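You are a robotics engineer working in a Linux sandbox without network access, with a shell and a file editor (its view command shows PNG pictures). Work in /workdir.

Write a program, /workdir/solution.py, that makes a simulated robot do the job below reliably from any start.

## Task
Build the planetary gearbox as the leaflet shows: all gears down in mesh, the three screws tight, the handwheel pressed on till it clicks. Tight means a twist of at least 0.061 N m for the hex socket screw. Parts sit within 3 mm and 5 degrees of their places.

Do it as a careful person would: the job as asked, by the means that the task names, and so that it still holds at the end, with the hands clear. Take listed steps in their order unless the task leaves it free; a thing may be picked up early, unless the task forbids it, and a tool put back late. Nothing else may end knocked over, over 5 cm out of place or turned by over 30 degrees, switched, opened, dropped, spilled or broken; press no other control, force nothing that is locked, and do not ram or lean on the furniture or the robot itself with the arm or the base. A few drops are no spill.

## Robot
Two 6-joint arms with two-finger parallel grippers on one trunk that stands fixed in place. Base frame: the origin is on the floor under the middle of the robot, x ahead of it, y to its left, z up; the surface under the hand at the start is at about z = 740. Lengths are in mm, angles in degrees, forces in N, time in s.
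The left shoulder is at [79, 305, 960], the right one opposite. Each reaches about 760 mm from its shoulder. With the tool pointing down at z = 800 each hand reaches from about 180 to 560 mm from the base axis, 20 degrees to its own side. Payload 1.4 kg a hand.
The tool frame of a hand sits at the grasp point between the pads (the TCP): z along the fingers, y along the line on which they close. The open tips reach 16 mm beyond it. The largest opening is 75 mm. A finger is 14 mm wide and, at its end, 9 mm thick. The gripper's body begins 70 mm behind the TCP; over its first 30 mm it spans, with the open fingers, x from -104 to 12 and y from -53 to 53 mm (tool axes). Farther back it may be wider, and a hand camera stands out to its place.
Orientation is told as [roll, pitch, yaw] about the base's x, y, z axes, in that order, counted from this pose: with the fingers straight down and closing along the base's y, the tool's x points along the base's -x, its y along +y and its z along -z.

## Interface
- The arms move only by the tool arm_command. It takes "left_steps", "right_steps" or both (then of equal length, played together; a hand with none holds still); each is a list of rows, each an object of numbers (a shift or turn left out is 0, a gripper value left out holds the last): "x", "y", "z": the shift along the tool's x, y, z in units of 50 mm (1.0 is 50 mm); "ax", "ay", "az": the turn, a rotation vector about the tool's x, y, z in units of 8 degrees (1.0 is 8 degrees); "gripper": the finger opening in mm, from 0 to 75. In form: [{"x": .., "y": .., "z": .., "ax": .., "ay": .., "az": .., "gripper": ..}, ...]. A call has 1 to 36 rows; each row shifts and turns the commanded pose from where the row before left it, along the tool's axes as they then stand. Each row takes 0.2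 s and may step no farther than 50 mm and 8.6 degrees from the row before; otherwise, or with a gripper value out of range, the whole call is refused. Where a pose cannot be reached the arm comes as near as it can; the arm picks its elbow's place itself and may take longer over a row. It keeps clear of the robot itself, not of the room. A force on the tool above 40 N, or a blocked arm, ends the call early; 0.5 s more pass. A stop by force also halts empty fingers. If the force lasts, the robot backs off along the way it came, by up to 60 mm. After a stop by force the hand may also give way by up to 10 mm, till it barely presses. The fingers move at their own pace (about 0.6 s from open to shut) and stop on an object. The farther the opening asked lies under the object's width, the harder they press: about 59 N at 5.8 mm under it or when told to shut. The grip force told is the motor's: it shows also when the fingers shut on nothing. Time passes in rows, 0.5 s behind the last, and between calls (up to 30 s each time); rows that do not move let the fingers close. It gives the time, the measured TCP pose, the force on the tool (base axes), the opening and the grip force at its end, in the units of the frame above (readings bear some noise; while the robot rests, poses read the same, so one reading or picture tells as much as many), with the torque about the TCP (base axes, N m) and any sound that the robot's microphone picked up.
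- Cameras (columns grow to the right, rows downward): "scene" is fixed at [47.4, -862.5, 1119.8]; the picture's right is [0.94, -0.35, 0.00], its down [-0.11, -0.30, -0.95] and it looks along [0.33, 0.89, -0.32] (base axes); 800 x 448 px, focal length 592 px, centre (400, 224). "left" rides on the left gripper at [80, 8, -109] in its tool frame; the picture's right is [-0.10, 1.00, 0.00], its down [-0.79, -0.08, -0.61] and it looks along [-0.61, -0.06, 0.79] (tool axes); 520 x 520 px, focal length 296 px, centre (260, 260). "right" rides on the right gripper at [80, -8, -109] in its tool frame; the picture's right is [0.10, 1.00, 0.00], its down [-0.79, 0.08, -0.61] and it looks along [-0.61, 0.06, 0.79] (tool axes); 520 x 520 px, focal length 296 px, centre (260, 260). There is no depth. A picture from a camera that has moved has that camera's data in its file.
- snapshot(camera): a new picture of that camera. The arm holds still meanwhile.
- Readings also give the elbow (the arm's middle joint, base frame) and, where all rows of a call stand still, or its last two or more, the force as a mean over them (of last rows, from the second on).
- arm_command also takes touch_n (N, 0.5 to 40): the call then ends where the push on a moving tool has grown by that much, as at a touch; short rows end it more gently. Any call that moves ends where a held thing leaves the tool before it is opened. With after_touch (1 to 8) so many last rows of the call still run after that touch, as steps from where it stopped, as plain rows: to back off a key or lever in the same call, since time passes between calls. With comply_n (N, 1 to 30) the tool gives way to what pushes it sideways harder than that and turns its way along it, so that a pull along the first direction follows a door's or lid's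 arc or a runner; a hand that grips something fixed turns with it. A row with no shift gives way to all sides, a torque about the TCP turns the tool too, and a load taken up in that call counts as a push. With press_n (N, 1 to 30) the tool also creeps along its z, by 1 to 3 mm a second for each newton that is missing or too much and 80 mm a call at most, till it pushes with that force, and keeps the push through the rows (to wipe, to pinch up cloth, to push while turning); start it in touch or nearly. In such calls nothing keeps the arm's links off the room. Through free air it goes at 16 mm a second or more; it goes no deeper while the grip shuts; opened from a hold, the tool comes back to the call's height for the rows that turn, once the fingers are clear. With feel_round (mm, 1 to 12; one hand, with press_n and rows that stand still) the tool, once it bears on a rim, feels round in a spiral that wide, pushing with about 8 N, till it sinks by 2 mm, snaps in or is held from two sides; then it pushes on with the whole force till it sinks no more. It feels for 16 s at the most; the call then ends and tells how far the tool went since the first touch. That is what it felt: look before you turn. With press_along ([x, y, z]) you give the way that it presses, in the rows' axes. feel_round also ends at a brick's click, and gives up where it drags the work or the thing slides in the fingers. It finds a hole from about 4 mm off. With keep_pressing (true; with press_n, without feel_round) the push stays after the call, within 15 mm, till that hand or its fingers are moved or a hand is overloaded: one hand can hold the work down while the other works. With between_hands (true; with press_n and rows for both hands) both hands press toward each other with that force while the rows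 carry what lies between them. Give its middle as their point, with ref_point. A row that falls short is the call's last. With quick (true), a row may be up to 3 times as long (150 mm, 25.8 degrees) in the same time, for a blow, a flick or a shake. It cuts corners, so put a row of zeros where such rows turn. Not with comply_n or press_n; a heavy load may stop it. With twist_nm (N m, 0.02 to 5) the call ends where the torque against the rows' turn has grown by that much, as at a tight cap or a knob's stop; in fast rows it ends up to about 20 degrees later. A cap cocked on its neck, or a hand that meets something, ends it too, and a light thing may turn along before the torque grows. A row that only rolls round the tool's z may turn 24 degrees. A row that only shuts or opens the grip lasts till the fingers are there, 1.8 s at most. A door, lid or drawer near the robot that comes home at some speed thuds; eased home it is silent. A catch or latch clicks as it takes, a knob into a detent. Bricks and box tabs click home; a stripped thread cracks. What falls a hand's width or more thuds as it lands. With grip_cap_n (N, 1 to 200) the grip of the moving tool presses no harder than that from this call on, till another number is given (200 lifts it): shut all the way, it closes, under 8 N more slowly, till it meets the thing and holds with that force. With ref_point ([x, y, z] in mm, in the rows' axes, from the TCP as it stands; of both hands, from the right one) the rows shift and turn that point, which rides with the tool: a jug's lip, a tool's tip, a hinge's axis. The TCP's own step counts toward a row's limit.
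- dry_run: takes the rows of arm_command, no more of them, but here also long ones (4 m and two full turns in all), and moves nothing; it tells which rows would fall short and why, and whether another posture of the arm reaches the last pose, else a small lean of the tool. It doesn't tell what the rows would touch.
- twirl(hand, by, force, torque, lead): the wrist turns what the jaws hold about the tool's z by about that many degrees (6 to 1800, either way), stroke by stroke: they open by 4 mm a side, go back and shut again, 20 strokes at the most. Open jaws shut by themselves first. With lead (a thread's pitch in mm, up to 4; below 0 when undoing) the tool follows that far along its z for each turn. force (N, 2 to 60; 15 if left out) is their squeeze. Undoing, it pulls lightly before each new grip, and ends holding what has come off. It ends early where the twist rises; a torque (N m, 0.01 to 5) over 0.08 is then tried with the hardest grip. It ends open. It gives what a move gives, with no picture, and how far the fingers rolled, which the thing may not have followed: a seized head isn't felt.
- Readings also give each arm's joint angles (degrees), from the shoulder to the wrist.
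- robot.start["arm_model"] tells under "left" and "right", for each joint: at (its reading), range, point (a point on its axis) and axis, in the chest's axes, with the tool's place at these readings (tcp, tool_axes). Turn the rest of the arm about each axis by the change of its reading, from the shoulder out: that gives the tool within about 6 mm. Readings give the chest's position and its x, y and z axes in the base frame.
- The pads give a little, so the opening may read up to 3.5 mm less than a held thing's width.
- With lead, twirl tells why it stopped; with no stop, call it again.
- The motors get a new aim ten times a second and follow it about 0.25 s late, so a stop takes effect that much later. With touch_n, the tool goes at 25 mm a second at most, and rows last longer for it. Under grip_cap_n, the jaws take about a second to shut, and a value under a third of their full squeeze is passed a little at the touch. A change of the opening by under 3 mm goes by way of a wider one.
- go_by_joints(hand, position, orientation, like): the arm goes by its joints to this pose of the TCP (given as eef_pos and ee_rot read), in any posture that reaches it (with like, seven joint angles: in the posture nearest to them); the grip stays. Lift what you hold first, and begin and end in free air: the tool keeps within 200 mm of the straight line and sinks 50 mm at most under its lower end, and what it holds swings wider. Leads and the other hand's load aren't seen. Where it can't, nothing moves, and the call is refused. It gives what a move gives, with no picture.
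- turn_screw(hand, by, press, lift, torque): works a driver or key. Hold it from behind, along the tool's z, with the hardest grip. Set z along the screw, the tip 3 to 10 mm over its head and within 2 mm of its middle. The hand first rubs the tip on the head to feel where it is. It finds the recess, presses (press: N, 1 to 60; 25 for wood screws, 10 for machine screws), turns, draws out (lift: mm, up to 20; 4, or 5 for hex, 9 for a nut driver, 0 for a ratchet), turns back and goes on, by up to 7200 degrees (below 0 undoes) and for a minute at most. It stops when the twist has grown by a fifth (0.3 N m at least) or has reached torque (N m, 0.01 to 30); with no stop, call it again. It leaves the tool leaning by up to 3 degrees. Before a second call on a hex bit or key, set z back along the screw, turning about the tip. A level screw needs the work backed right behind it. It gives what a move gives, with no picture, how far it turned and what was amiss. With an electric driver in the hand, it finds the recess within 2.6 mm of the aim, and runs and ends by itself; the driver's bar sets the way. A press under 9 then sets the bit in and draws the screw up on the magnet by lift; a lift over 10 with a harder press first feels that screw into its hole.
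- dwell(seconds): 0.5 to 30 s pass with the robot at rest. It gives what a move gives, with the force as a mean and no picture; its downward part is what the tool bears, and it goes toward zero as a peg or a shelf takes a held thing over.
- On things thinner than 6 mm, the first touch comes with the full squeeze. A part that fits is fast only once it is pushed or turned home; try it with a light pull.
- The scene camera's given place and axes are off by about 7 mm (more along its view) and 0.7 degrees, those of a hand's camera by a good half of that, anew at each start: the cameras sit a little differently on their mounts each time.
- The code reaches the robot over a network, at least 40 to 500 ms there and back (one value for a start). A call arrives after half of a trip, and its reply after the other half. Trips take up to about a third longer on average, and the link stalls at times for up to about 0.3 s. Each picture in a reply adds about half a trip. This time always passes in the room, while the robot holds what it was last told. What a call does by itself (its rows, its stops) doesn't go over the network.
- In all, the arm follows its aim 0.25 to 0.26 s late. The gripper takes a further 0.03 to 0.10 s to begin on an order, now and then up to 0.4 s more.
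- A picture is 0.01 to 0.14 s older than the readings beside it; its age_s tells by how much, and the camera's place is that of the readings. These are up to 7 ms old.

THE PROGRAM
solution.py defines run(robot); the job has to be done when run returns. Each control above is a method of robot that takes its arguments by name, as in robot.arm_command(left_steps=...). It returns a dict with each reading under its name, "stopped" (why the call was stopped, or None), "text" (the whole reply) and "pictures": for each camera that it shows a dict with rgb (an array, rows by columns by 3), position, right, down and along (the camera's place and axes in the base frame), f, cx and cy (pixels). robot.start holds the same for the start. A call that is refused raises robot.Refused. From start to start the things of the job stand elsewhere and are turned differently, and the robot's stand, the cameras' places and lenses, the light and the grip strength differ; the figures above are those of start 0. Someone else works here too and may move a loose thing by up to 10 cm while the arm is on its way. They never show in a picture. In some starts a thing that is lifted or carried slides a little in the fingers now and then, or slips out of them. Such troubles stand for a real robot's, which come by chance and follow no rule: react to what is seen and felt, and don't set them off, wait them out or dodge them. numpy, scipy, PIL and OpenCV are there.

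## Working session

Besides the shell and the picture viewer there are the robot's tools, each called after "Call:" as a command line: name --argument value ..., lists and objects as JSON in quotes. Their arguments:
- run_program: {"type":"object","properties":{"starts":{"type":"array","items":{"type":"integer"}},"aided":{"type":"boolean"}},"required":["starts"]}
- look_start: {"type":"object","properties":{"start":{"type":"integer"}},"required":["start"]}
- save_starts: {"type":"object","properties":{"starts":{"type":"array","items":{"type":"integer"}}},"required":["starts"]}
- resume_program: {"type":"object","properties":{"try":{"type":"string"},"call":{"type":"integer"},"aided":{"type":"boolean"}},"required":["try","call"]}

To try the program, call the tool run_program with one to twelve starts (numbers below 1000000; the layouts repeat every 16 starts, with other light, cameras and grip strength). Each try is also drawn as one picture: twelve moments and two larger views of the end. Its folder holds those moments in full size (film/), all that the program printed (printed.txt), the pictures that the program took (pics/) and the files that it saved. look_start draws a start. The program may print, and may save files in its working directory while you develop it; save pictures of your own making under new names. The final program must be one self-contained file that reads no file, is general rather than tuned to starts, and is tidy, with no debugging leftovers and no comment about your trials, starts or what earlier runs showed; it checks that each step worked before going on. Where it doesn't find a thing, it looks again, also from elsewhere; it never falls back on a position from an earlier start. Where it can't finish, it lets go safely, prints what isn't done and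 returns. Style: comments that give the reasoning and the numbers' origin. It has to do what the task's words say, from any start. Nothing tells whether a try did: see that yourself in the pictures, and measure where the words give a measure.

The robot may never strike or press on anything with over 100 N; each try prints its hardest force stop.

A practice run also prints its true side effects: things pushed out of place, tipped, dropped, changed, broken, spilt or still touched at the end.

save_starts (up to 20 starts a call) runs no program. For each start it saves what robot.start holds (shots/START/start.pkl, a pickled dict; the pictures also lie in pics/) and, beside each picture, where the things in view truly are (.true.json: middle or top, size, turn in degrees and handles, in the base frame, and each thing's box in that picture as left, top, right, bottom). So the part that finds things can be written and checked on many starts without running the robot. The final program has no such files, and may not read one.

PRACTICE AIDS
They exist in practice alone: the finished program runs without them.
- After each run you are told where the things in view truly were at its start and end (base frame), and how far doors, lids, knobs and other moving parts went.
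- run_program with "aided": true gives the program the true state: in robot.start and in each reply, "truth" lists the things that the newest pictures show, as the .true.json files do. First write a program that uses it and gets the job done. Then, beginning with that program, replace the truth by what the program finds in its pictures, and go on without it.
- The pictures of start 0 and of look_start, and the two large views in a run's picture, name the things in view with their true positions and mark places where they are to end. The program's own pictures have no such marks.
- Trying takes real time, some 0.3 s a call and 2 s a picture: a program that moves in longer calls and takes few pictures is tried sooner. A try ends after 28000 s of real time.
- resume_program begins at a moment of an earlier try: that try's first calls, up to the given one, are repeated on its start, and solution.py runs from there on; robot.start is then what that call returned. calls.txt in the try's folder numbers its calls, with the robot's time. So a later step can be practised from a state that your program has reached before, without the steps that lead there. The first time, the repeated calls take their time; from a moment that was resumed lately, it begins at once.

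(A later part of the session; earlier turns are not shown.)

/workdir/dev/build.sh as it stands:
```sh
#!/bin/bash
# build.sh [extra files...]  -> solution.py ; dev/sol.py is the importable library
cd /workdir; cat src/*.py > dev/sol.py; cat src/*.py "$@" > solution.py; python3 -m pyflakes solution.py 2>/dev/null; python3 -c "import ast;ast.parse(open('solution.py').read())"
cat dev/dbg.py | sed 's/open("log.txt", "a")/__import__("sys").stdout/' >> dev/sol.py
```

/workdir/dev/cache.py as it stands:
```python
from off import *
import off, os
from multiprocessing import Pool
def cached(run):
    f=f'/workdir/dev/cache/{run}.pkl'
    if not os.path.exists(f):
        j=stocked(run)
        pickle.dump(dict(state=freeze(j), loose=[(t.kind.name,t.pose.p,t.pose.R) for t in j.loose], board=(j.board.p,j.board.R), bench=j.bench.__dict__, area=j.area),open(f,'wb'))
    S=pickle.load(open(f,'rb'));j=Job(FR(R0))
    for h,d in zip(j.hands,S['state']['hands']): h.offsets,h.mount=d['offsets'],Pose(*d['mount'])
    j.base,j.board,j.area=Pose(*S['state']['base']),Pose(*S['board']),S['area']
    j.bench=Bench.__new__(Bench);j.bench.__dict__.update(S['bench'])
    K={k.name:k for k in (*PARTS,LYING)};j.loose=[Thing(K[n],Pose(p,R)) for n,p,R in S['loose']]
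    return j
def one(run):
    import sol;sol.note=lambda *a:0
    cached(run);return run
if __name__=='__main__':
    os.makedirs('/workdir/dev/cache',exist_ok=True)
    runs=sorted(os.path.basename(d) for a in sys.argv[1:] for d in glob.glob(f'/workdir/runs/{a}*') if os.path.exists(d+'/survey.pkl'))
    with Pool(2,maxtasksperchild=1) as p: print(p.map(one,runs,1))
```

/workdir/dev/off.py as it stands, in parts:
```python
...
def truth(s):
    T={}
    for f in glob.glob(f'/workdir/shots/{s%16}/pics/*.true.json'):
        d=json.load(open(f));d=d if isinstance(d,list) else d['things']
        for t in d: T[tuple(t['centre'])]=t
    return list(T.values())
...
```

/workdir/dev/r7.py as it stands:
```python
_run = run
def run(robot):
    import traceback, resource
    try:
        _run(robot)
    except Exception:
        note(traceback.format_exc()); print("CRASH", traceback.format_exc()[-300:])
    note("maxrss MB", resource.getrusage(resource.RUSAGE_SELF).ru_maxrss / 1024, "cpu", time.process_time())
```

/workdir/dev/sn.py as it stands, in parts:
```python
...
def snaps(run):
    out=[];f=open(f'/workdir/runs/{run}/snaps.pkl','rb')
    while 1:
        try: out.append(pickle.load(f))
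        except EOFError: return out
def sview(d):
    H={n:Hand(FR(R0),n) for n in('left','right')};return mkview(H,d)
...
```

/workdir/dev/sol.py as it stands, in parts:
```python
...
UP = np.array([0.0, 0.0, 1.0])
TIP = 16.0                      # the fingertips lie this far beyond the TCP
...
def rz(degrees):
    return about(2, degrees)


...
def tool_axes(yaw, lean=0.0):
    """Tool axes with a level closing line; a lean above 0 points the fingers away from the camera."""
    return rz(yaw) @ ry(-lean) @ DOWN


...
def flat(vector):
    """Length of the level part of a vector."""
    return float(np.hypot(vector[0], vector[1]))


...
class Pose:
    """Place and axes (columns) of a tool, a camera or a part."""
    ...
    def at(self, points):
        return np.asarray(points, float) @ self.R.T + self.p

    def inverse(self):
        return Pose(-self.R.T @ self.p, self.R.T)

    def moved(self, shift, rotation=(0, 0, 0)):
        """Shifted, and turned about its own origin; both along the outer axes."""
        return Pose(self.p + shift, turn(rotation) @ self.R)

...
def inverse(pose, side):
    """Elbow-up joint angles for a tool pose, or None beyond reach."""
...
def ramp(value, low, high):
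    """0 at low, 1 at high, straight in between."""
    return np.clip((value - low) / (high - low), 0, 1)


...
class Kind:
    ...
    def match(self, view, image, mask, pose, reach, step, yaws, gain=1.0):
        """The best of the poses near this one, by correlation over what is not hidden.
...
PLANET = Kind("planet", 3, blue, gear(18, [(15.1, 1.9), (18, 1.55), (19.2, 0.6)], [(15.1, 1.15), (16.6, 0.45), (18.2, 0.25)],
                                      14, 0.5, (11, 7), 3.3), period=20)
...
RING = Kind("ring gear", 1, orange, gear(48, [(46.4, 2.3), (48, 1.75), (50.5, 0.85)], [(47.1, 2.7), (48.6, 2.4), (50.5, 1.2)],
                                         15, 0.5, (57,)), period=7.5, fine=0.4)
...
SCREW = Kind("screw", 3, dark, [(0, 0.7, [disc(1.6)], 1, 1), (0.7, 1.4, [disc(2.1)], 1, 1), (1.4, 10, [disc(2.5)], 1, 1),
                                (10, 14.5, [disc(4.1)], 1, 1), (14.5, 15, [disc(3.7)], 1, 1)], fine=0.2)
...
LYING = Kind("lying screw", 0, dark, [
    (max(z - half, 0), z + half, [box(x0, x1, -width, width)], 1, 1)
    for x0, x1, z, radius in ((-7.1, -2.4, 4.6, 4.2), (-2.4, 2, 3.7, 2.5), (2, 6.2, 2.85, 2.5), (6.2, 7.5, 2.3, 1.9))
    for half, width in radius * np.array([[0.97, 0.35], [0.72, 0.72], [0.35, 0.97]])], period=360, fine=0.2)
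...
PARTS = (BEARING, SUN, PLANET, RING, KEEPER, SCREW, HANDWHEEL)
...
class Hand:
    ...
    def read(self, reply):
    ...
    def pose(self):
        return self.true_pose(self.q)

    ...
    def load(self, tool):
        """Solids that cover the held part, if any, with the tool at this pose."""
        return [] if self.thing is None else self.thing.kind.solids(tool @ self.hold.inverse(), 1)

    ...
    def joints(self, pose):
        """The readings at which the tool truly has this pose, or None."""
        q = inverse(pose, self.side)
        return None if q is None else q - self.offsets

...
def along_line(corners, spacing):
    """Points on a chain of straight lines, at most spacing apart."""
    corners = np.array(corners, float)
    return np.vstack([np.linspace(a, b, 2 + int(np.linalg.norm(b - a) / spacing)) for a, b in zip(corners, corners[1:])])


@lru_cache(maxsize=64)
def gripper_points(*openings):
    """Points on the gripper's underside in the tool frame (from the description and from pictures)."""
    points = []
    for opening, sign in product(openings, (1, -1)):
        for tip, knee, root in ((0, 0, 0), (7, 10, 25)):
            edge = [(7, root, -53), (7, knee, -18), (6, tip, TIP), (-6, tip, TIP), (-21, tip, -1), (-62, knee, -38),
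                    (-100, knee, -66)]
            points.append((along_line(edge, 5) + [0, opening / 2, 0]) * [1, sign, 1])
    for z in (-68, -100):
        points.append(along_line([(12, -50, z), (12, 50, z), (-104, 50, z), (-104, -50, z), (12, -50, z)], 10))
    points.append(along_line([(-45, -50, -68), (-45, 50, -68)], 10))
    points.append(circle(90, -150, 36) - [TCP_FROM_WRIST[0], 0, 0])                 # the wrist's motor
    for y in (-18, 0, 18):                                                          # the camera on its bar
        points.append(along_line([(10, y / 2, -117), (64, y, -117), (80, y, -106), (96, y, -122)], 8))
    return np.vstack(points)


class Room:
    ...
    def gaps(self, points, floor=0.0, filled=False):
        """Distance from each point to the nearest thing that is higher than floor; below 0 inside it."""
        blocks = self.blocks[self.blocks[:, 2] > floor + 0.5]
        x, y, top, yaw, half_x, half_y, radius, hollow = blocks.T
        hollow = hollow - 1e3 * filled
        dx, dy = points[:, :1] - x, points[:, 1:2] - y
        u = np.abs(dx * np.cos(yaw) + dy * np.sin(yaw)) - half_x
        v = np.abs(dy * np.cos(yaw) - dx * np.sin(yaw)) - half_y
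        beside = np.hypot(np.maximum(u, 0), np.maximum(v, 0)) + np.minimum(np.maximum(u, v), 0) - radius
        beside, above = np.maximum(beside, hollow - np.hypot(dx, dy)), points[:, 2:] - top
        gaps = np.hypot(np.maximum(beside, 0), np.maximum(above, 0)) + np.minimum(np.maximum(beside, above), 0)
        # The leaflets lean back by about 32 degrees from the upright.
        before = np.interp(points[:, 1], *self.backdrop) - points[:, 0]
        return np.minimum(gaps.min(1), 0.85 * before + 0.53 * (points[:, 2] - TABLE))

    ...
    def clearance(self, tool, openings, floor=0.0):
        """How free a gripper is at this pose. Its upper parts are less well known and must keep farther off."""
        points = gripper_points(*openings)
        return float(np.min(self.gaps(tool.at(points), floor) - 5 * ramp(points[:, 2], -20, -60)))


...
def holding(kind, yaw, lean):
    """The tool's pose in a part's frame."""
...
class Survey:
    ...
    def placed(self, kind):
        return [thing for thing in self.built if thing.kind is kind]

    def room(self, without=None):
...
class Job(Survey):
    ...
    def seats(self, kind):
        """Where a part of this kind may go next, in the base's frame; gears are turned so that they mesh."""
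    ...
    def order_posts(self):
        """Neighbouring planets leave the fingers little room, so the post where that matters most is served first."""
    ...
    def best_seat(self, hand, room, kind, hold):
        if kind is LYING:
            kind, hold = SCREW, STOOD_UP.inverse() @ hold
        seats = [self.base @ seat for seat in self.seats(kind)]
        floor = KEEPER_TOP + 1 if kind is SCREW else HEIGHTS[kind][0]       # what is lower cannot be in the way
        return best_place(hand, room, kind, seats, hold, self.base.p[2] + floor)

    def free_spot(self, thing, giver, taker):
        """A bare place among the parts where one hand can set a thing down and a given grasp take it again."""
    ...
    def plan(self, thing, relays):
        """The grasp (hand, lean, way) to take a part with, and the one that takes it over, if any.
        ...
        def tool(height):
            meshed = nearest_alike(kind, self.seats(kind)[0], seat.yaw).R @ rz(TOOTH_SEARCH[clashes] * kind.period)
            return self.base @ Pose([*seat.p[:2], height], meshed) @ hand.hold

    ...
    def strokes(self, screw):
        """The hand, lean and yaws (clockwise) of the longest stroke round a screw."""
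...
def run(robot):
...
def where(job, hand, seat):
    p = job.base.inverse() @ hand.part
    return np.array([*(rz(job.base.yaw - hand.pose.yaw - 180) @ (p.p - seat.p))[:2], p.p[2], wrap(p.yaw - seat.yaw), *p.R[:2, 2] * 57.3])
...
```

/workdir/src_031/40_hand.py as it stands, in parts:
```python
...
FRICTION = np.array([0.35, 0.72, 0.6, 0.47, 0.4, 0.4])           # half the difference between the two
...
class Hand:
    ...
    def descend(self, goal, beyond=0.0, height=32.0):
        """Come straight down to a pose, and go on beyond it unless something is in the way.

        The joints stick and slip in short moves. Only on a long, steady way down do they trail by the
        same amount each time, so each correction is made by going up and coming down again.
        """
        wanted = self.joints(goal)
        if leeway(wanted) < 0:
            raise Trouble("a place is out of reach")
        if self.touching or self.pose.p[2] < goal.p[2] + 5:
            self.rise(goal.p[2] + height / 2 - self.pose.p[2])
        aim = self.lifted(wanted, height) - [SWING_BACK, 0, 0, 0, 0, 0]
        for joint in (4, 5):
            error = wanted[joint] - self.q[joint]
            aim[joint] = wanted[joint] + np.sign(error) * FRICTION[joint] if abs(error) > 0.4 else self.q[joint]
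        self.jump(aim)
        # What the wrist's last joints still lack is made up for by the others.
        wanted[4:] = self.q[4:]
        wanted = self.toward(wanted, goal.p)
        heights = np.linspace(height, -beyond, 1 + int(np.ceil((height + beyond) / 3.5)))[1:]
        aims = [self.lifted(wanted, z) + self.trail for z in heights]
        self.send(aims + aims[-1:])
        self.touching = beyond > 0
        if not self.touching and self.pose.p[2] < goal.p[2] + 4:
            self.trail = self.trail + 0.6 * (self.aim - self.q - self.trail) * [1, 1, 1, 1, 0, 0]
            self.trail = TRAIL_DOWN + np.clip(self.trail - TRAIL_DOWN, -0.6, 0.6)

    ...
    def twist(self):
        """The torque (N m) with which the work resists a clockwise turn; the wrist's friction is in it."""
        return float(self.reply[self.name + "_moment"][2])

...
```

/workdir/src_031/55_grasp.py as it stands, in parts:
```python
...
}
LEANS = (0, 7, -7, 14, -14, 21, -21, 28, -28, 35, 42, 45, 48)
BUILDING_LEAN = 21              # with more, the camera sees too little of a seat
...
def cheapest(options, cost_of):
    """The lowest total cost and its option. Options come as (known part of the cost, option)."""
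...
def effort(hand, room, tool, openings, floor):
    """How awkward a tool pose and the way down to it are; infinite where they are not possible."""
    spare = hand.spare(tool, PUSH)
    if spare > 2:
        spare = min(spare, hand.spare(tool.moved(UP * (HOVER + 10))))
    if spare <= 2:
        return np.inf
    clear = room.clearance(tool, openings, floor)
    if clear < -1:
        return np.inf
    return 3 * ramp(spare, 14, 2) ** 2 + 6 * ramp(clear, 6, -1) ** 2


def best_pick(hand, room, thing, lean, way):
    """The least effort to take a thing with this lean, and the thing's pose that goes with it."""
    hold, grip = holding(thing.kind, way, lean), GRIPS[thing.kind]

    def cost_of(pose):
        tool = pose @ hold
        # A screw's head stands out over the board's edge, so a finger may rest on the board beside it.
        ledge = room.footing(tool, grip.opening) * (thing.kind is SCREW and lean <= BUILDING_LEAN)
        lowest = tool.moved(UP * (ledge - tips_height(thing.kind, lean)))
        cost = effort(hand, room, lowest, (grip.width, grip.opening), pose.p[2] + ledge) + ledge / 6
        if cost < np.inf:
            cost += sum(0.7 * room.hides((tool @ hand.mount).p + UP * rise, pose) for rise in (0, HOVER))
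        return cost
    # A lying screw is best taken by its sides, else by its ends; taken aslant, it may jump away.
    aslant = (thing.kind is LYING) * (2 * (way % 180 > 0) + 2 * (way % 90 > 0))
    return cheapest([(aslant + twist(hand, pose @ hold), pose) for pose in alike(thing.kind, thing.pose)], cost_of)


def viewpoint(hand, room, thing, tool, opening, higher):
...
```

```bash
cd /workdir && python3 - <<'E'
import re
p='src/50_room.py';s=open(p).read()
a=s.index("@lru_cache(maxsize=64)");b=s.index("    for z in (-68, -100):")
s=s[:a]+'''# A finger meets things as a stack of boxes that stand out from its visible slope; they were felt against the
# board's edge. For each box: where its back ends, how thick it is, and its underside (tool x, y and z).
FINGER_BOXES = ((-7, 9, TIP), (-32, 9, 3.7), (-44, 11, -8.6), (-58, 16, -21), (-75, 21, -33), (-94, 26, -45.5), (-104, 26, -58))


@lru_cache(maxsize=64)
def gripper_points(*openings):
    """Points on the gripper's underside in the tool frame (from the description and from pictures)."""
    points = []
    for opening, sign in product(openings, (1, -1)):
        front = 7
        for back, thick, z in FINGER_BOXES:
            edge = [(front, 0, z), (back, 0, z), (back, thick, z), (7, thick, z)]
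            points.append((along_line(edge, 6) + [0, opening / 2, 0]) * [1, sign, 1])
            front = back
'''+s[b:]
s=s.replace('''        """Distance from each point to the nearest thing that is higher than floor; below 0 inside it."""
        blocks = self.blocks[self.blocks[:, 2] > floor + 0.5]
        x, y, top, yaw, half_x, half_y, radius, hollow = blocks.T
''','''        """Distance from each point to the nearest thing that is higher than its floor; below 0 inside it."""
        x, y, top, yaw, half_x, half_y, radius, hollow = self.blocks.T
''')
s=s.replace('''        # The leaflets lean back by about 32 degrees from the upright.
''','''        gaps = np.where(top > np.reshape(floor, (-1, 1)) + 0.5, gaps, np.inf)
        # The leaflets lean back by about 32 degrees from the upright.
''')
s=s.replace('''        """How free a gripper is at this pose. Its upper parts are less well known and must keep farther off."""
        points = gripper_points(*openings)
        return float(np.min(self.gaps(tool.at(points), floor) - 5 * ramp(points[:, 2], -20, -60)))''','''        """How free a gripper is at this pose, with its tips at work just above floor.

        Its upper parts are less well known and must keep farther off.
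        """
        points = gripper_points(*openings)
        gaps = self.gaps(tool.at(points), floor * (points[:, 2] == TIP))
        return float(np.min(gaps - 5 * ramp(points[:, 2], -20, -60)))''')
open(p,'w').write(s)
E
cat > dev/t83.py <<'E'
from cache import *
import sol
from multiprocessing import Pool
def whole(run):
    log=[]
    def note(*a):
        if a[0]=='==': log.append(f"{a[1][:3]}{'*' if a[3]=='relay' else ''}:{a[4][0]}{a[5]}({a[6]:.1f}")
    sol.note=note
    j=cached(run);t0=time.time()
    for kind in PARTS:
        for n in range(kind.count):
            try:
                things=[t for t in j.loose if t.kind is kind or (t.kind,kind)==(LYING,SCREW)]
                if not things: log.append(kind.name[:3]+':MISSING');continue
                if kind is PLANET and not j.placed(PLANET): j.order_posts()
                thing=j.next_of(things) if hasattr(j,'next_of') else min(things,key=lambda t:flat(t.pose.p-j.base.p))
                for relays in range(5):
                    (hand,lean,way),taker=j.plan(thing,relays)
                    hand.hold=holding(thing.kind,way,lean)
                    if taker is None: break
                    spot=j.free_spot(thing,hand,taker);thing.pose=Pose(spot.p,spot.R);log[-1]+=')'
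                c,seat=j.best_seat(hand,j.room(thing),thing.kind,hand.hold);log[-1]+=f",{c:.1f})"
                thing.pose=j.base.inverse()@seat;thing.kind=kind
            except Trouble as e:
                log.append(f'!!{e}');thing.pose=j.seats(kind)[0]
            j.loose.remove(thing);j.built.append(thing)
        if kind is SCREW:
            for s in j.placed(SCREW):
                try: h,l,y=j.strokes(s);log.append(f"T:{h.name[0]}{l}/{len(y)*7}")
                except Trouble as e: log.append(f'!!{e}')
    return f"{run[-3:]} L{int(run.split('start')[1])%16} {time.time()-t0:.0f}s "+' '.join(log)
if __name__=='__main__':
    runs=sorted((os.path.basename(f)[:-4] for f in glob.glob('/workdir/dev/cache/*.pkl')),key=lambda r:int(r.split('start')[1])%16)
    if len(sys.argv)>1: runs=[r for r in runs if r.split('start')[1] in sys.argv[1:]]
    with Pool(2) as p:
        for l in p.imap(whole,runs): print(l,flush=True)
E
cat /tmp/bash_jobs.1000/b59885d24da8/rc; ls dev/cache | wc -l; top -bn1 | head -12
```

```text
16
top - 02:03:32 up  9:27,  0 users,  load average: 3.45, 2.90, 1.83
Tasks: 81 total, 3 running, 78 sleep, 0 d-sleep, 0 stopped, 0 zombie
%Cpu(s): 97.8 us,  0.0 sy,  0.0 ni,  0.0 id,  0.0 wa,  0.0 hi,  0.0 si,  2.2 st 
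MiB Mem :   3987.3 total,   3120.8 free,    669.3 used,    479.4 buff/cache     
MiB Swap:      0.0 total,      0.0 free,      0.0 used.   3318.0 avail Mem 

  PID USER      PR  NI    VIRT    RES    SHR S  %CPU  %MEM     TIME+ COMMAND
23687 agent     20   0  716624 154684  25764 R 100.7   3.8   0:22.80 python3.13
23684 agent     20   0  716624 164776  25764 R  95.9   4.0   0:37.91 python3.13
21386 root      20   0       0      0      0 I   4.8   0.0   0:44.37 kdamond.0
    1 root      10 -10   68436  14164   9836 S   0.0   0.3   4:23.76 process_a+
    2 root      20   0       0      0      0 S   0.0   0.0   0:00.01 kthreadd
cat: /tmp/bash_jobs.1000/b59885d24da8/rc: No such file or directory
```

```bash
cd /workdir && for r in runs/03[01]_*; do echo $r $(grep -E "^== tighten" $r/log.txt | awk '{printf "%s%s/%s ",substr($3,1,1),$4,$5}') " | planets:" $(awk '/^== /{p=($2=="planet")} p&&/^== /{printf "| %s %s%s ",substr($6,1,1),substr($7,1,1),$8} p&&/^ @ in/{printf "i"} p&&/^ @ (on|rocked)/{z=$5} p&&/^ built/{printf " %s",z}' $r/log.txt); done
```

```text
runs/030_start144 r0/175 r0/77 l0/154  | planets: | d r-7 i 10.6| d l0 ii 10.3| d l0 i 10.3
runs/030_start145 r0/154 r0/210 r7/217  | planets: | r l7 | d r0 i 10.1| d l14 i 8.1| r l0 | d r0 i 10.9
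runs/030_start147 l0/161 l7/217 l0/203  | planets: | d l0 i 10.4| d l0 ii 10.7| d l-7 i 10.1
runs/030_start149 r0/196 r0/133 r7/189  | planets: | d l0 i 10.7| d l0 i 10.7| d l0 i 10.9
runs/030_start150 r0/147 r0/175 r0/49  | planets: | d r-7 i 10.2| d l7 ii 10.0| d l7 ii 9.1
runs/030_start151 r0/217 l7/217 l0/217  | planets: | d l0 i 9.9| d l0 i 10.3| d l0 i 9.9
runs/030_start152 r0/196 r0/49 r-7/42 r-7/42  | planets: | d r-7 i 10.7| r l0 | d r-7 iiiii 15.1| r l0 | d r-7 i 10.6
runs/030_start154 l0/217 r0/217 r7/217  | planets: | d l0 i 9.2| d l0 | d l0 i 10.2| d l0 i 9.6
runs/030_start155  | planets: | d l0 i 9.3| d l0 i 9.8| d l0 i 9.9
runs/030_start157 r0/154 r0/210 r7/217 r7/217 r7/217 r7/217 r7/217 r7/217  | planets: | d l0 i 8.7| d l7 ii 8.2| r l0 | d r0 i 9.2
runs/030_start158 r0/175 r0/196 r7/217  | planets: | d r0 i 10.4| d r0 i 10.6| r l0 | d r0 i 11.0
runs/030_start159 r0/154 l0/182 r0/210  | planets: | d l0 i 9.3| d l0 i 9.7| d l0 i 9.6
runs/031_start160 r0/182 l0/168 l0/77  | planets: | d r-7 i 12.0| d l0 i 10.0| d l0 i 10.1
runs/031_start162 r0/217 r7/217 r7/217  | planets: | r l14 | d r0 iii 9.5| r l0 | d r0 i 10.3| r l7 | d r0 i 9.5
runs/031_start163 l0/161 l7/217 l0/203  | planets: | d l0 i 9.4| d l0 i 9.4| d l-7 i 8.7
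runs/031_start164 r7/210 r0/203 r7/210  | planets: | d l0 i 7.8| d l0 i 7.0| d l14 i 7.4
runs/031_start165 r0/196 r0/133 l0/140  | planets: | d l0 i 10.4| d l0 i 10.0| d l0 i 10.2
runs/031_start166 r0/147 r0/175 r0/70  | planets: | d r-7 i 10.4| d l14 iii 9.8| d l7 i 13.9
runs/031_start167 l0/217 l7/217 r0/217  | planets: | d l0 i 9.9| d l0 i 10.7| d l0 i 10.3
runs/031_start168  | planets:
runs/031_start169  | planets:
runs/031_start171 r0/168 l0/161 l0/203  | planets: | d l0 i 10.2| d l0 i 9.6| d l0 i 9.9
runs/031_start172 l7/217 l0/161 l0/203  | planets: | r r35 | d l0 i 8.6| d l0 i 9.0| d l0 i 9.6
runs/031_start173 r0/154 r0/210 r7/217  | planets: | d l0 i 8.6| d l7 i 8.9| d l14 i 8.6
```

```bash
cd /workdir && awk '/^== /{p=($2=="screw"||$2=="lying")} p' runs/031_start173/log.txt | grep -E "^(==|!!)| hole|@|SLID|heard|shut|touch|built" | cut -c1-150 | head -80
```

```text
== screw [330.7 -16.7 740.0] direct right 0 0.00 0.00 0.00 0.00 t 552.60
 touch [0.1 0.4 1.8] [0.2 0.3 -0.0] [-0.4 -0.1 7.2] 9.90 1.89
 shut 6.80 53.90 [-0.1 -0.1 -1.3]
 @ trial [1.2 0.2 1.6] [1.1 0.9 1.0]
   # 58 hole
 hole [-0.5 -0.4 0.0] 0.64 True
 @ in [0.2 -0.4 -0.8] [0.2 -0.4 6.4]
 @ in [-0.7 0.7 -5.3] [-1.2 -0.8 3.3]
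 @ on [-1.1 1.2 -6.7] 27.79 [-0.2 -1.8 9.3] 
 built screw [-1.3 -0.6 0.0] -0.00 0.94 1.00
== screw [492.8 -106.7 740.0] direct right 0 0.05 0.00 0.05 0.05 t 604.00
 touch [-6.9 -2.9 0.6] [-0.6 1.4 0.2] [-1.2 -1.2 6.2] 10.93 0.06
 shut 6.80 53.70 [3.0 -0.9 6.9]
 @ trial [0.8 0.6 1.8] [0.6 0.0 1.2]
   # 66 hole
 hole [0.4 -0.3 0.0] 0.61 True
 @ in [-0.1 -0.3 -0.5] [2.2 1.3 7.0]
 @ in [-0.2 -0.2 -1.4] [0.2 -0.1 4.8]
 @ on [-0.8 0.3 -2.7] 31.85 [-1.5 -1.0 9.1] 
 @ in [0.9 -0.7 -0.5] [1.3 0.1 3.4]
 @ on [-0.6 0.1 -2.6] 31.85 [1.2 0.4 9.8] 
 @ trial [-0.8 -0.7 0.1] [0.6 -0.4 0.1]
   # 68 hole
 hole [0.0 -0.4 0.0] 0.48 False
 @ in [1.3 0.3 -1.6] [0.0 -0.5 4.7]
 @ on [-0.8 1.1 -2.8] 31.68 [-0.2 -0.5 8.6] 
 @ in [1.2 0.9 -1.4] [0.5 0.4 5.1]
 @ on [-0.7 0.3 -2.5] 32.04 [-0.4 -0.5 9.6] 
 @ in [0.9 0.2 -0.3] [1.6 -0.5 5.5]
 @ on [0.1 -1.2 -1.7] 32.82 [-0.7 -1.3 9.0] 
 @ trial [1.0 0.6 -0.1] [-0.3 -1.0 0.6]
   # 70 hole
 hole [0.2 0.2 0.0] 0.57 True
 @ in [1.1 -0.6 -0.6] [-0.1 -0.1 5.2]
 @ on [1.0 -0.6 -1.8] 32.75 [-0.9 -1.3 8.7] 
 @ in [-0.3 -0.5 -1.4] [0.7 -0.3 4.5]
 @ on [-0.7 1.2 -2.7] 31.77 [-0.8 -0.3 10.1] 
 @ in [0.6 -0.8 -1.6] [0.6 -0.8 5.7]
 @ on [-0.8 1.1 -2.5] 31.99 [-0.5 -1.4 9.0] 
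 @ trial [-0.7 -0.3 -0.2] [1.0 0.0 1.1]
   # 72 hole
 hole [-0.0 0.3 0.0] 0.52 False
 @ in [1.4 0.4 -1.3] [-1.6 -1.5 5.1]
 @ on [-1.8 0.0 -2.4] 32.06 [-2.6 -2.0 8.7] 
 @ in [1.3 0.8 -0.3] [-0.1 -0.3 5.4]
 @ on [-0.1 -1.5 -1.5] 32.98 [-2.0 -2.1 8.4] 
 @ in [1.4 0.2 -0.2] [1.1 -0.8 5.3]
 @ on [2.2 -1.1 -1.8] 32.73 [-1.9 -1.9 8.5] 
 @ trial [-0.2 0.0 0.3] [0.9 -0.5 0.6]
   # 74 hole
 hole [0.0 0.2 0.0] 0.59 False
 @ in [2.2 0.6 -0.2] [2.3 1.4 5.7]
 @ on [3.1 2.2 -1.5] 33.01 [-0.4 -1.9 9.7] 
 @ in [0.8 -0.8 -1.3] [0.7 0.1 4.4]
 @ on [-1.2 1.6 -2.7] 31.78 [-1.3 -1.9 8.9] 
 @ in [2.1 -0.4 -1.3] [2.6 -0.3 5.7]
 @ on [-1.7 1.4 -2.6] 31.92 [-1.6 -1.9 8.9] 
!! trouble the screw did not go down
== screw [313.1 -210.6 740.0] direct right 0 0.00 0.00 0.00 0.00 t 847.40
 touch [-0.1 0.0 -0.3] [0.5 0.0 -0.1] [-0.4 -0.2 9.8] 8.35 0
 shut 6.90 53.90 [0.7 0.6 1.8]
 @ trial [-0.1 -0.7 1.1] [0.3 -0.1 1.0]
   # 81 hole
 hole [-0.3 0.5 0.0] 0.62 True
 @ in [1.3 -0.3 0.2] [1.9 0.5 5.7]
 @ in [0.5 0.2 -5.4] [1.1 -0.4 3.8]
 @ on [-0.7 0.4 -7.1] 27.43 [-2.1 -0.9 8.2] 
 built screw [-1.1 -0.5 0.0] 0.00 0.96 1.00
== screw [494.4 -68.1 740.0] direct right 0 0.22 0.01 0.23 0.08 t 921.10
 touch [1.2 0.5 0.9] [-0.0 -0.1 0.4] [5.0 2.0 5.8] 11.15 0.84
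 shut 6.80 54.40 [-1.6 0.4 -2.5]
 @ trial [0.2 0.0 0.9] [1.3 -0.3 1.5]
   # 88 hole
 hole [-1.1 0.0 0.0] 0.62 True
 @ in [-0.4 1.0 -1.7] [-0.7 -0.4 5.1]
 @ in [-1.4 0.6 -5.6] [-0.3 -0.4 2.3]
 @ on [-1.5 0.6 -7.0] 27.48 [1.7 0.4 9.6] 
 built screw [-1.6 -0.4 0.0] 0.00 0.97 1.00
```

```bash
cd /workdir && awk '/^== screw \[492.8/{p=1} p&&n++<22' runs/031_start173/log.txt | cut -c1-150; cd dev; cat t72.py; python3 t72.py 4,200,300 173:61,62,63,64,65,66,68,70; python3 - <<'E'
from off import *
print([(t['name'][:8],t['centre']) for t in truth(173)])
E
```

```text
== screw [492.8 -106.7 740.0] direct right 0 0.05 0.00 0.05 0.05 t 604.00
   judged screw [500.0 -104.5 740.0] 0.00 0.92 0.72 3.10 0.81 1
 refind screw [7.1 2.2 0.0] 0.00 0.94 1.00 False
   # 60 find
 touch [-6.9 -2.9 0.6] [-0.6 1.4 0.2] [-1.2 -1.2 6.2] 10.93 0.06
 refind screw [-0.3 0.5 0.0] 0.00 0.84 1.00 False
   # 61 find
 at grasp [6.8 2.1 -10.3]
 at grasp [2.7 0.7 -8.4]
 at grasp [4.3 0.4 -5.3]
 shut 6.80 53.70 [3.0 -0.9 6.9]
   # 62 held
 held [-5.0 0.0 19.4] [1.8 -0.9 -0.0] 0.00 0.95 0.52 6.80
   # 63 held
 held [-5.1 -0.3 19.4] [0.1 -0.4 -0.0] 0.00 0.97 0.52 6.80
 base None
 spot [-2.2 1.2 -0.6] 0.96
 base [0.1 -1.0 0.2] 0.00 [0.1 -0.0] 54 0
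 keeper [0.6 0.0 26.5] 0.02 0.85 1.00
   # 64 held
 held [-5.0 -0.4 19.4] [-0.0 -0.0 -0.0] 0.00 0.97 0.52 6.80
 base [0.6 0.1 -1.8] 0.00 [0.2 -0.1] 56 0
from sn import *
ims=[];cols,w,S=map(int,sys.argv[1].split(','))
for a in sys.argv[2:]:
    run,idx=a.split(':');D=snaps(glob.glob('/workdir/runs/*_start'+run)[-1].split('/')[-1] if '_' not in run else run)
    for i in map(int,idx.split(',')):
        d=D[i];im=crop(d,w,S);cv2.putText(im,f"{run} {i} {d['tag']}",(3,14),0,.5,(0,255,255),1)
        im=(255*(im/255.)**0.8).astype(np.uint8);ims.append(im)
show(ims,cols)
[('gearbox ', [384.0, -102.0, 754.0]), ('ball bea', [485.0, -194.0, 761.0]), ('planet g', [331.0, 252.0, 747.0]), ('ball bea', [464.0, -241.0, 755.0]), ('planet g', [399.0, 260.0, 747.0]), ('ball bea', [470.0, -301.0, 755.0]), ('planet g', [480.0, 190.0, 747.0]), ('sun gear', [390.0, -227.0, 759.0]), ('ring gea', [347.0, 137.0, 747.0]), ('three-ar', [516.0, 41.0, 744.0]), ('hex sock', [507.0, -57.0, 747.0]), ('hex sock', [508.0, -94.0, 747.0]), ('hex sock', [343.0, -9.0, 747.0]), ('handwhee', [302.0, -298.0, 748.0]), ('tee hand', [470.0, -341.0, 813.0]), ('planetar', [739.0, -110.0, 873.0])]
```

View /workdir/view/a.png

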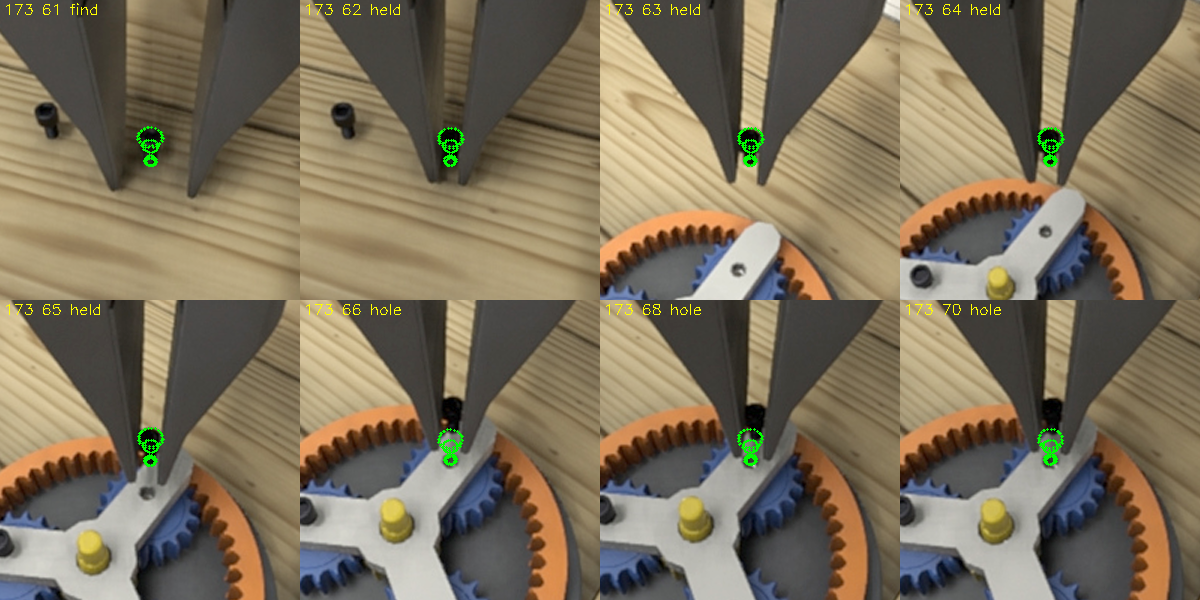

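```bash
cd /workdir/dev && cat > t84.py <<'E'
from sn import *
D=snaps('031_start173')
for i in (60,61,62):
    v=sview(D[i]);h=v.hand;print(i,v.q,v.tool.p,v.tool.yaw,h.offsets)
pose=Pose(*D[61]['pose']);v=sview(D[61]);h=v.hand
goal=Pose(pose.p,rz(v.tool.yaw+180))@holding(SCREW,0,0)
for z in (45,30,15,0,-10,-20): print(z,h.joints(goal.moved(UP*z)))
E
python3 t84.py; cd ..; grep -hE "^ at grasp" runs/03[01]_*/log.txt | wc -l; for r in runs/03[01]_*; do awk -v r=$r '/^== /{h=$0} /^ shut/{gsub(/[\[\]]/,"");if ($6>2.6||$6<-2.6||$4>3||$4<-3) print r,substr(h,1,60),$0}' $r/log.txt; done; cat /tmp/bash_jobs.1000/b59885d24da8/rc
```

```text
60 [25.56 67.35 37.08 69.8  90.79 13.17] [ 491.89 -103.15  813.99] -169.15332515363002 [-2.21 -0.11  1.14  4.31 -0.81 -0.68]
61 [25.04 74.31 36.66 65.18 90.78 13.21] [ 493.65 -106.98  756.53] -169.71416138043372 [-2.21 -0.11  1.14  4.31 -0.81 -0.68]
62 [25.07 74.26 35.81 65.19 90.77 13.14] [ 497.41 -105.14  759.93] -169.610884752681 [-2.21 -0.11  1.14  4.31 -0.81 -0.68]
45 [25.1  72.63 27.14 74.88 90.81 13.28]
30 [25.1  72.41 31.01 71.25 90.81 13.28]
15 [25.1  72.78 33.68 68.21 90.81 13.28]
0 [25.1  73.54 35.57 65.55 90.81 13.28]
-10 [25.1  74.22 36.48 63.95 90.81 13.28]
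-20 [25.1  75.02 37.16 62.47 90.81 13.28]
506
runs/030_start152 == ring gear [282.4 14.1 740.0] direct right -7 0.26 0.81 1.  shut 9.30 50.80 0.1 1.4 -4.7
runs/030_start155 == lying screw [485.0 639.4 740.0] direct left 45 0.11 0.46   shut 0.00 42.40 -6.2 -0.1 -4.2
runs/030_start157 == screw [492.8 -109.1 740.0] direct right 0 0.05 0.00 0.05   shut 6.50 53.80 3.2 0.4 5.8
runs/031_start167 == screw [481.3 281.2 740.0] direct left 0 0.00 0.05 0.00 0.  shut 7.00 51.00 0.6 0.1 3.3
runs/031_start173 == screw [492.8 -106.7 740.0] direct right 0 0.05 0.00 0.05   shut 6.80 53.70 3.0 -0.9 6.9cat: /tmp/bash_jobs.1000/b59885d24da8/rc: No such file or directory
```

```bash
cd /workdir/dev && cat > t85.py <<'E'
from sn import *
import re
rows=[]
for d in sorted(glob.glob('/workdir/runs/03[01]_*')):
    run=d.split('/')[-1];Q=[]
    f=open(d+'/snaps.pkl','rb')
    while 1:
        try: Q.append(pickle.load(f)['q'])
        except EOFError: break
    last=None;prev=''
    for l in open(d+'/log.txt'):
        n=[float(x) for x in re.findall(r'-?\d+\.\d+',l)]
        m=re.match(r'   # (\d+)',l)
        if m: last=int(m.group(1))
        if l.startswith(' at grasp') and prev.startswith(' at grasp'): rows.append(('grasp',Q[last][2],np.hypot(n[0],n[1]),n[2]))
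        if l.startswith(' touch'): rows.append(('touch',Q[last][2],np.hypot(n[0],n[1]),0))
        if l.startswith('  regrip'): rows.append(('regrip',Q[last][2],np.hypot(n[0],n[1]),n[2]))
        if l.startswith(' @ trial') and len(n)==6: rows.append(('strial',Q[last][2],np.hypot(n[0],n[1]),n[2]))
        prev=l
for k in ('touch','grasp','regrip','strial'):
    A=np.array([r[1:] for r in rows if r[0]==k])
    for a,b in ((20,42),(42,50),(50,60),(60,70),(70,85),(85,110),(110,180)):
        m=(A[:,0]>=a)&(A[:,0]<b)
        if m.sum(): print(k,a,b,m.sum(),'xy rms %.1f max %.1f  z mean %.1f sd %.1f'%(np.sqrt((A[m,1]**2).mean()),A[m,1].max(),A[m,2].mean(),A[m,2].std()))
for x in (300,380,430,460,480,500,520):
    q=[inverse(Pose([x,-300,z],tool_axes(0)),1) for z in (770,800)];print(x,q[0][1:4],(q[0]-q[1])[1:4])
E
python3 t85.py;cat /tmp/bash_jobs.1000/b59885d24da8/rc
```

```text
touch 20 42 42 xy rms 2.0 max 7.5  z mean 0.0 sd 0.0
touch 42 50 36 xy rms 1.3 max 2.3  z mean 0.0 sd 0.0
touch 50 60 42 xy rms 1.3 max 2.6  z mean 0.0 sd 0.0
touch 60 70 38 xy rms 1.3 max 3.0  z mean 0.0 sd 0.0
touch 70 85 47 xy rms 2.7 max 10.0  z mean 0.0 sd 0.0
touch 85 110 77 xy rms 1.0 max 2.5  z mean 0.0 sd 0.0
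touch 110 180 53 xy rms 1.0 max 2.4  z mean 0.0 sd 0.0
grasp 20 42 16 xy rms 2.4 max 4.3  z mean -2.4 sd 4.0
grasp 42 50 38 xy rms 1.0 max 2.2  z mean 1.5 sd 1.0
grasp 50 60 17 xy rms 1.1 max 1.9  z mean 1.7 sd 0.6
grasp 60 70 18 xy rms 1.1 max 2.0  z mean 1.4 sd 0.7
grasp 70 85 32 xy rms 0.9 max 2.6  z mean 1.7 sd 1.8
grasp 85 110 33 xy rms 0.7 max 1.6  z mean 0.7 sd 0.5
grasp 110 180 23 xy rms 1.1 max 2.6  z mean -0.1 sd 0.6
regrip 60 70 34 xy rms 0.9 max 1.6  z mean 0.2 sd 0.7
regrip 70 85 218 xy rms 1.0 max 2.7  z mean 0.1 sd 0.7
regrip 85 110 486 xy rms 1.1 max 6.7  z mean 0.0 sd 0.7
regrip 110 180 569 xy rms 1.0 max 4.9  z mean -0.0 sd 0.5
strial 20 42 1 xy rms 0.8 max 0.8  z mean -2.0 sd 0.0
strial 42 50 2 xy rms 0.6 max 0.6  z mean 0.7 sd 1.0
strial 50 60 8 xy rms 1.1 max 1.4  z mean 1.1 sd 0.3
strial 60 70 13 xy rms 1.1 max 1.4  z mean 1.0 sd 0.8
strial 70 85 11 xy rms 0.9 max 1.4  z mean 0.7 sd 0.6
strial 85 110 9 xy rms 1.1 max 1.9  z mean 0.6 sd 0.4
strial 110 180 3 xy rms 0.8 max 1.0  z mean 0.4 sd 0.7
300 [ 22.67 131.09  26.25] [ 5.27  1.88 -7.15]
380 [ 35.4  109.15  35.45] [ 4.02  1.69 -5.71]
430 [44.07 93.21 42.72] [ 3.42  1.72 -5.14]
460 [49.88 82.22 47.9 ] [ 3.08  1.83 -4.9 ]
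480 [54.2  73.92 51.88] [ 2.84  1.97 -4.8 ]
500 [59.09 64.42 56.49] [ 2.55  2.22 -4.77]
520 [64.97 52.85 62.18] [ 2.14  2.76 -4.9 ]
cat: /tmp/bash_jobs.1000/b59885d24da8/rc: No such file or directory
```

```bash
cd /workdir && python3 - <<'E'
p='src/55_grasp.py';s=open(p).read()
s=s.replace('''    return 3 * ramp(spare, 14, 2) ** 2 + 6 * ramp(clear, 6, -1) ** 2
''','''    # With the elbow nearly straight, the joints stick on the way down.
    return 3 * ramp(spare, 14, 2) ** 2 + 6 * ramp(clear, 6, -1) ** 2 + ramp(hand.joints(tool)[2], 52, 36)
''')
s=s.replace('''    aslant = (thing.kind is LYING) * (2 * (way % 180 > 0) + 2 * (way % 90 > 0))
    return cheapest([(aslant + twist(hand, pose @ hold), pose)''','''    aslant = (thing.kind is LYING) * (2 * (way % 180 > 0) + 2 * (way % 90 > 0))
    # The back of the finger inside the ring passes over its teeth, unless a lean lifts it.
    scraping = (thing.kind is RING) * max(7 - lean, 0) / 4
    return cheapest([(aslant + scraping + twist(hand, pose @ hold), pose)''')
s=s.replace("LEANS = (0, 7, -7, 14, -14, 21, -21, 28, -28, 35, 42, 45, 48)","LEANS = (0, 7, -7, 14, -14, 21, -21, 28, 35, 42, 45, 48)")
open(p,'w').write(s)
p='src/40_hand.py';s=open(p).read()
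s=s.replace('''        for joint in (4, 5):
            error =''','''        aim[1] = min(aim[1], wanted[1] - 3 * FRICTION[1])       # far out, the shoulder would turn too little to slip
        for joint in (4, 5):
            error =''')
open(p,'w').write(s)
E
sleep 200; cat /tmp/bash_jobs.1000/b59885d24da8/rc; ls dev/cache | wc -l
```

```text
0
24
```

```bash
cd /workdir && dev/build.sh dev/dbg.py dev/r7.py && cd dev && time timeout 570 python3 t83.py
```

```text
144 L0 17s bea:r0(0.2,0.0) bea:r0(0.0,0.4) bea:r-7(5.4,2.2) sun:r0(0.0,1.6) pla:r-7(0.0,3.4) pla:l0(0.0,0.3) pla:l0(0.4,0.3) rin:l7(0.0,1.2) kee:l7(0.2,0.5) scr:r0(0.0,0.0) scr:l0(0.0,0.4) scr:r-7(0.0,0.4) T:r0/182 T:l0/168 T:r7/70 han:r0(0.0,0.5)
160 L0 16s bea:r0(0.3,0.0) bea:r0(0.0,0.4) bea:r-7(5.8,2.1) sun:r0(0.0,1.6) pla:r-7(0.0,3.3) pla:l0(0.0,0.2) pla:l0(0.4,0.4) rin:l7(0.0,1.2) kee:l7(0.2,0.5) scr:r0(0.0,0.0) scr:l0(0.0,0.4) scr:r-7(0.0,0.4) T:r0/182 T:l0/168 T:r7/70 han:r0(0.0,0.5)
145 L1 17s bea:r0(0.2,0.0) bea:r0(0.0,0.1) bea:r-7(3.0,0.5) sun:r0(0.4,1.6) pla*:l7(0.0) pla:r0(0.0,0.1) pla:l14(0.0,0.0) pla*:l0(0.0) pla:r0(0.0,0.0) rin:r7(0.0,1.1) kee:r-7(1.3,0.6) scr:r0(0.4,0.0) scr:r0(0.3,0.0) scr*:r-21(0.3) scr:r0(0.0,0.1) T:r0/203 T:r7/217 T:r7/217 han:r0(0.0,0.6)
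162 L2 15s bea:r0(0.1,0.0) bea:r0(0.4,0.1) bea:r0(5.4,0.1) sun:r0(0.0,1.6) pla*:l14(0.0) pla:r0(0.0,0.1) pla*:l0(0.0) pla:r0(0.0,0.3) pla*:l7(0.0) pla:r0(0.0,0.0) rin:r7(0.0,1.1) kee*:r35(0.0) kee:r0(0.0,0.5) scr:r0(0.2,0.0) scr:r0(0.4,0.0) scr*:r35(0.2) scr:r0(0.0,0.0) T:r7/217 T:r0/203 T:r7/217 han:r0(0.0,0.6)
147 L3 18s bea:r0(0.0,0.0) bea:r7(0.3,0.0) bea:r0(6.0,0.4) sun:l0(0.3,1.6) pla:l0(0.1,0.0) pla:l0(0.0,0.2) pla:l-7(2.4,0.0) rin:l7(0.0,1.1) kee:l0(0.3,0.6) scr:l0(0.0,0.0) scr:l0(0.0,0.0) scr*:l21(0.5) scr:l0(0.0,0.1) T:l0/189 T:l0/154 T:l7/217 han:l0(0.0,0.6)
163 L3 18s bea:r0(0.1,0.0) bea:r0(0.3,0.2) bea:r-7(2.5,0.4) sun:l0(0.3,1.6) pla:l0(0.1,0.0) pla:l0(0.0,0.2) pla:l-7(2.0,0.0) rin:l7(0.0,1.1) kee:l0(0.3,0.6) scr:l0(0.0,0.0) scr:l0(0.0,0.0) scr*:l21(0.5) scr:l0(0.0,0.1) T:l0/189 T:l0/154 T:l7/217 han:l0(0.0,0.6)
164 L4 18s bea:r0(0.3,0.0) bea:r0(0.0,0.1) bea:r-7(4.6,0.5) sun:r0(0.2,1.6) pla:l14(0.0,0.7) pla:l7(1.5,0.6) pla:l14(0.0,0.1) rin:r7(0.0,1.1) kee:r0(0.3,0.5) scr:r0(0.0,0.0) scr:r0(4.1,0.0) scr:r0(0.1,0.1) T:r7/217 T:r0/196 T:r7/210 han:r0(0.0,0.6)
165 L5 18s bea:r0(0.0,0.0) bea:r0(0.0,0.1) bea:r-7(2.8,0.6) sun:r0(0.0,1.7) pla:l0(0.0,0.0) pla:l0(0.0,0.1) pla:l0(0.0,0.0) rin:l7(0.0,1.1) kee:r0(0.4,0.6) scr:l0(0.0,0.0) scr:r0(2.0,0.0) scr:r0(0.5,0.2) T:r0/189 T:l7/196 T:r7/196 han:r0(0.0,0.5)
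149 L5 16s bea:r0(0.0,0.0) bea:r0(0.0,0.1) bea:r-7(2.5,0.6) sun:r0(0.0,1.7) pla:l0(0.0,0.0) pla:l0(0.0,0.1) pla:l0(0.0,0.0) rin:l7(0.0,1.1) kee:r0(0.4,0.6) scr:l0(0.0,0.0) scr:r0(2.0,0.0) scr:r0(0.5,0.2) T:r0/189 T:l7/196 T:r7/196 han:r0(0.0,0.5)
150 L6 14s bea:r0(0.0,0.0) bea:r0(0.0,0.0) bea:r-7(1.7,2.7) sun:r0(0.4,1.7) pla:r-7(0.0,1.8) pla:l14(0.0,0.0) pla:l7(0.0,0.6) rin:l7(0.0,1.1) kee:r0(0.5,0.6) scr:r0(0.1,0.0) lyi:l48(0.1,0.5) scr:r0(0.3,0.5) T:r0/161 T:r0/133 T:r7/77 han:r0(0.4,0.5)
166 L6 15s bea:r0(0.0,0.0) bea:r0(0.0,0.0) bea:r-7(1.7,2.8) sun:r0(0.4,1.7) pla:r-7(0.0,2.0) pla:l14(0.0,0.0) pla:l7(0.0,0.6) rin:l7(0.0,1.1) kee:r0(0.5,0.6) scr:r0(0.1,0.0) lyi:l48(0.2,0.5) scr:r0(0.3,0.5) T:r0/161 T:r0/133 T:r7/77 han:r0(0.4,0.5)
167 L7 19s bea:r0(0.0,0.0) bea:r0(0.2,0.1) bea:r0(3.6,0.1) sun:r0(0.1,1.7) pla:l-7(2.6,0.6) pla:l0(0.0,0.0) pla:l0(0.0,0.3) rin:l7(0.0,1.1) kee:l0(0.9,0.5) scr:l0(0.5,0.0) scr:r-7(1.0,0.0) scr:l0(0.0,0.0) T:r0/217 T:l7/217 T:l0/217 han*:r35(0.1) han:l0(0.0,0.5)
151 L7 21s bea:r0(0.0,0.0) bea:r0(0.1,0.1) bea:r0(4.3,0.1) sun:r0(0.1,1.7) pla:l-7(2.4,0.6) pla:l0(0.0,0.3) pla:l0(0.0,0.0) rin:l7(0.0,1.1) kee:l0(0.8,0.5) scr:l0(0.4,0.0) scr:r-7(1.1,0.0) scr:l0(0.0,0.0) T:l0/217 T:l7/217 T:r0/217 han*:r35(0.1) han:l0(0.0,0.5)
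168 L8 16s bea:r0(0.0,0.0) bea:r-7(0.1,1.9) bea:r-14(2.1,0.9) sun:r0(0.0,2.1) pla:r-7(0.6,3.3) pla*:l7(0.0) pla:r-14(0.0,5.0) pla*:l-7(0.1) pla:r-7(0.0,0.1) rin:r7(0.5,3.2) kee:r-7(0.4,0.5) scr:r0(0.0,0.0) scr:r0(0.0,0.1) scr:r0(0.1,0.5) T:r0/203 T:r-7/63 T:r-7/42 han:r-14(2.7,0.2)
152 L8 17s bea:r0(0.0,0.0) bea:r-7(0.1,1.9) bea:r-7(1.9,2.2) sun:r0(0.0,2.1) pla:r-7(0.6,3.5) pla*:l7(0.0) pla:r-14(0.1,5.1) pla*:l0(0.1) pla:r-7(0.1,0.1) rin:r7(0.6,3.3) kee:r-7(0.4,0.5) scr:r0(0.0,0.0) scr:r0(0.0,0.1) scr:r-7(0.2,0.0) T:r0/203 T:r-7/63 T:r-7/42 han:r-14(2.7,0.2)
169 L9 29s bea:r0(1.2,3.6) bea:r0(0.0,6.2) !!no hand reaches the seat of the bearing sun:r0(0.0,2.1) !!no hand reaches the seat of the planet !!no hand reaches the seat of the planet pla:l-7(0.6,7.4) rin:r7(0.0,1.6) !!no hand can take the keeper scr:r0(0.2,0.0) scr:r-7(1.4,2.6) !!no hand reaches the seat of the screw T:r0/84 !!no hand can turn a screw !!no hand can turn a screw han*:r42(0.9) han:r21(0.0,0.0)
154 L10 18s bea:r0(0.0,0.0) bea:r0(0.2,0.1) bea:r0(1.8,0.1) sun:r0(0.1,1.7) pla:l0(0.2,0.1) pla:l0(0.0,0.0) pla:l0(0.0,0.3) rin:l7(0.0,1.1) kee:r0(0.6,0.5) scr:r0(0.0,0.0) scr:r0(0.0,0.0) scr:r-7(2.6,0.0) T:r0/217 T:l0/217 T:r7/217 han:r0(0.8,0.5)
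155 L11 18s bea:r0(0.6,0.0) bea:r0(0.0,0.1) bea:r0(4.1,0.2) sun:r7(0.2,1.8) pla:l0(0.4,0.2) pla:l0(0.0,0.2) pla:l7(0.0,0.6) rin:l7(0.0,1.1) kee*:l28(0.5) kee:l0(0.0,0.7) scr:l0(0.2,0.1) scr:r0(0.0,0.1) scr:r-14(5.9,0.4) T:l0/154 T:r0/154 T:l0/189 han*:r28(0.0) han:l0(0.0,0.6)
171 L11 15s bea:r0(0.4,0.0) bea:r0(0.0,0.1) bea:r0(4.3,0.2) sun:r7(0.2,1.8) pla:l0(0.4,0.2) pla:l0(0.0,0.2) pla:l7(0.0,0.6) rin:l7(0.0,1.1) kee*:l28(0.6) kee:l0(0.0,0.7) scr:l0(0.2,0.1) scr:r0(0.0,0.1) scr:r-14(4.0,0.4) T:l0/154 T:r0/154 T:l0/189 han*:r28(0.0) han:l0(0.0,0.6)
172 L12 18s bea:r7(0.4,0.0) bea:r7(0.0,1.0) bea:r0(4.3,2.8) sun:l0(0.0,1.6) pla*:r35(0.0) pla:l0(0.0,0.0) pla:l0(0.6,0.2) pla:l0(0.2,0.2) rin:l7(0.0,1.1) kee*:l21(0.4) kee:l0(0.0,0.5) scr*:l21(0.1) scr:l0(0.0,0.0) scr:r14(0.0,0.0) scr:r-7(2.1,1.1) T:l7/217 T:l7/217 T:l0/196 han:r0(0.0,1.1)
173 L13 14s bea:r0(0.2,0.0) bea:r0(0.0,0.1) bea:r-7(2.7,0.5) sun:r7(0.8,1.8) pla:l14(0.0,0.5) pla:l7(0.0,0.6) pla:l14(0.0,0.7) rin:l7(0.0,1.1) kee*:l21(0.0) kee:r0(0.2,0.5) scr:r0(0.0,0.0) scr:r0(0.2,0.0) scr:r0(0.3,0.1) T:r7/217 T:r0/203 T:r7/217 han:r0(0.0,0.6)
157 L13 16s bea:r0(0.3,0.0) bea:r0(0.0,0.1) bea:r-14(1.9,0.4) sun:r7(0.8,1.8) pla:l0(0.0,2.6) pla:l7(0.0,0.6) pla*:l0(0.0) pla:r0(0.0,0.0) rin:l7(0.0,1.1) kee*:l21(0.0) kee:r0(0.2,0.5) scr:r0(0.0,0.0) scr:r0(0.1,0.0) scr:r0(0.3,0.1) T:r7/217 T:r0/203 T:r7/217 han:r0(0.0,0.6)
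158 L14 14s bea:r0(0.5,0.0) bea:r0(0.1,0.1) bea:r0(0.5,0.0) sun:r7(0.0,1.8) pla:r0(0.0,0.0) pla:r0(0.7,0.1) pla*:l0(0.0) pla:r0(0.0,0.0) rin:r7(0.0,1.1) kee:r0(0.5,0.6) scr:r0(0.0,0.0) scr:r0(1.9,0.0) scr:r0(0.3,0.2) T:r0/161 T:r0/182 T:r7/217 han:r0(0.0,0.5)
159 L15 14s bea:r0(0.0,0.1) bea:r0(0.3,0.0) bea:r7(0.4,0.0) sun:r0(0.0,1.6) pla:l0(0.0,0.0) pla:l0(0.0,0.1) pla:l0(0.0,0.1) rin:l7(0.0,1.1) kee:l0(0.3,0.6) scr:l0(0.3,0.0) scr:r0(0.5,0.0) scr:r0(0.0,0.2) T:l0/175 T:l7/217 T:r0/196 han:r14(0.2,0.2)
real	3m34.471s
user	5m46.341s
sys	0m59.004s
```

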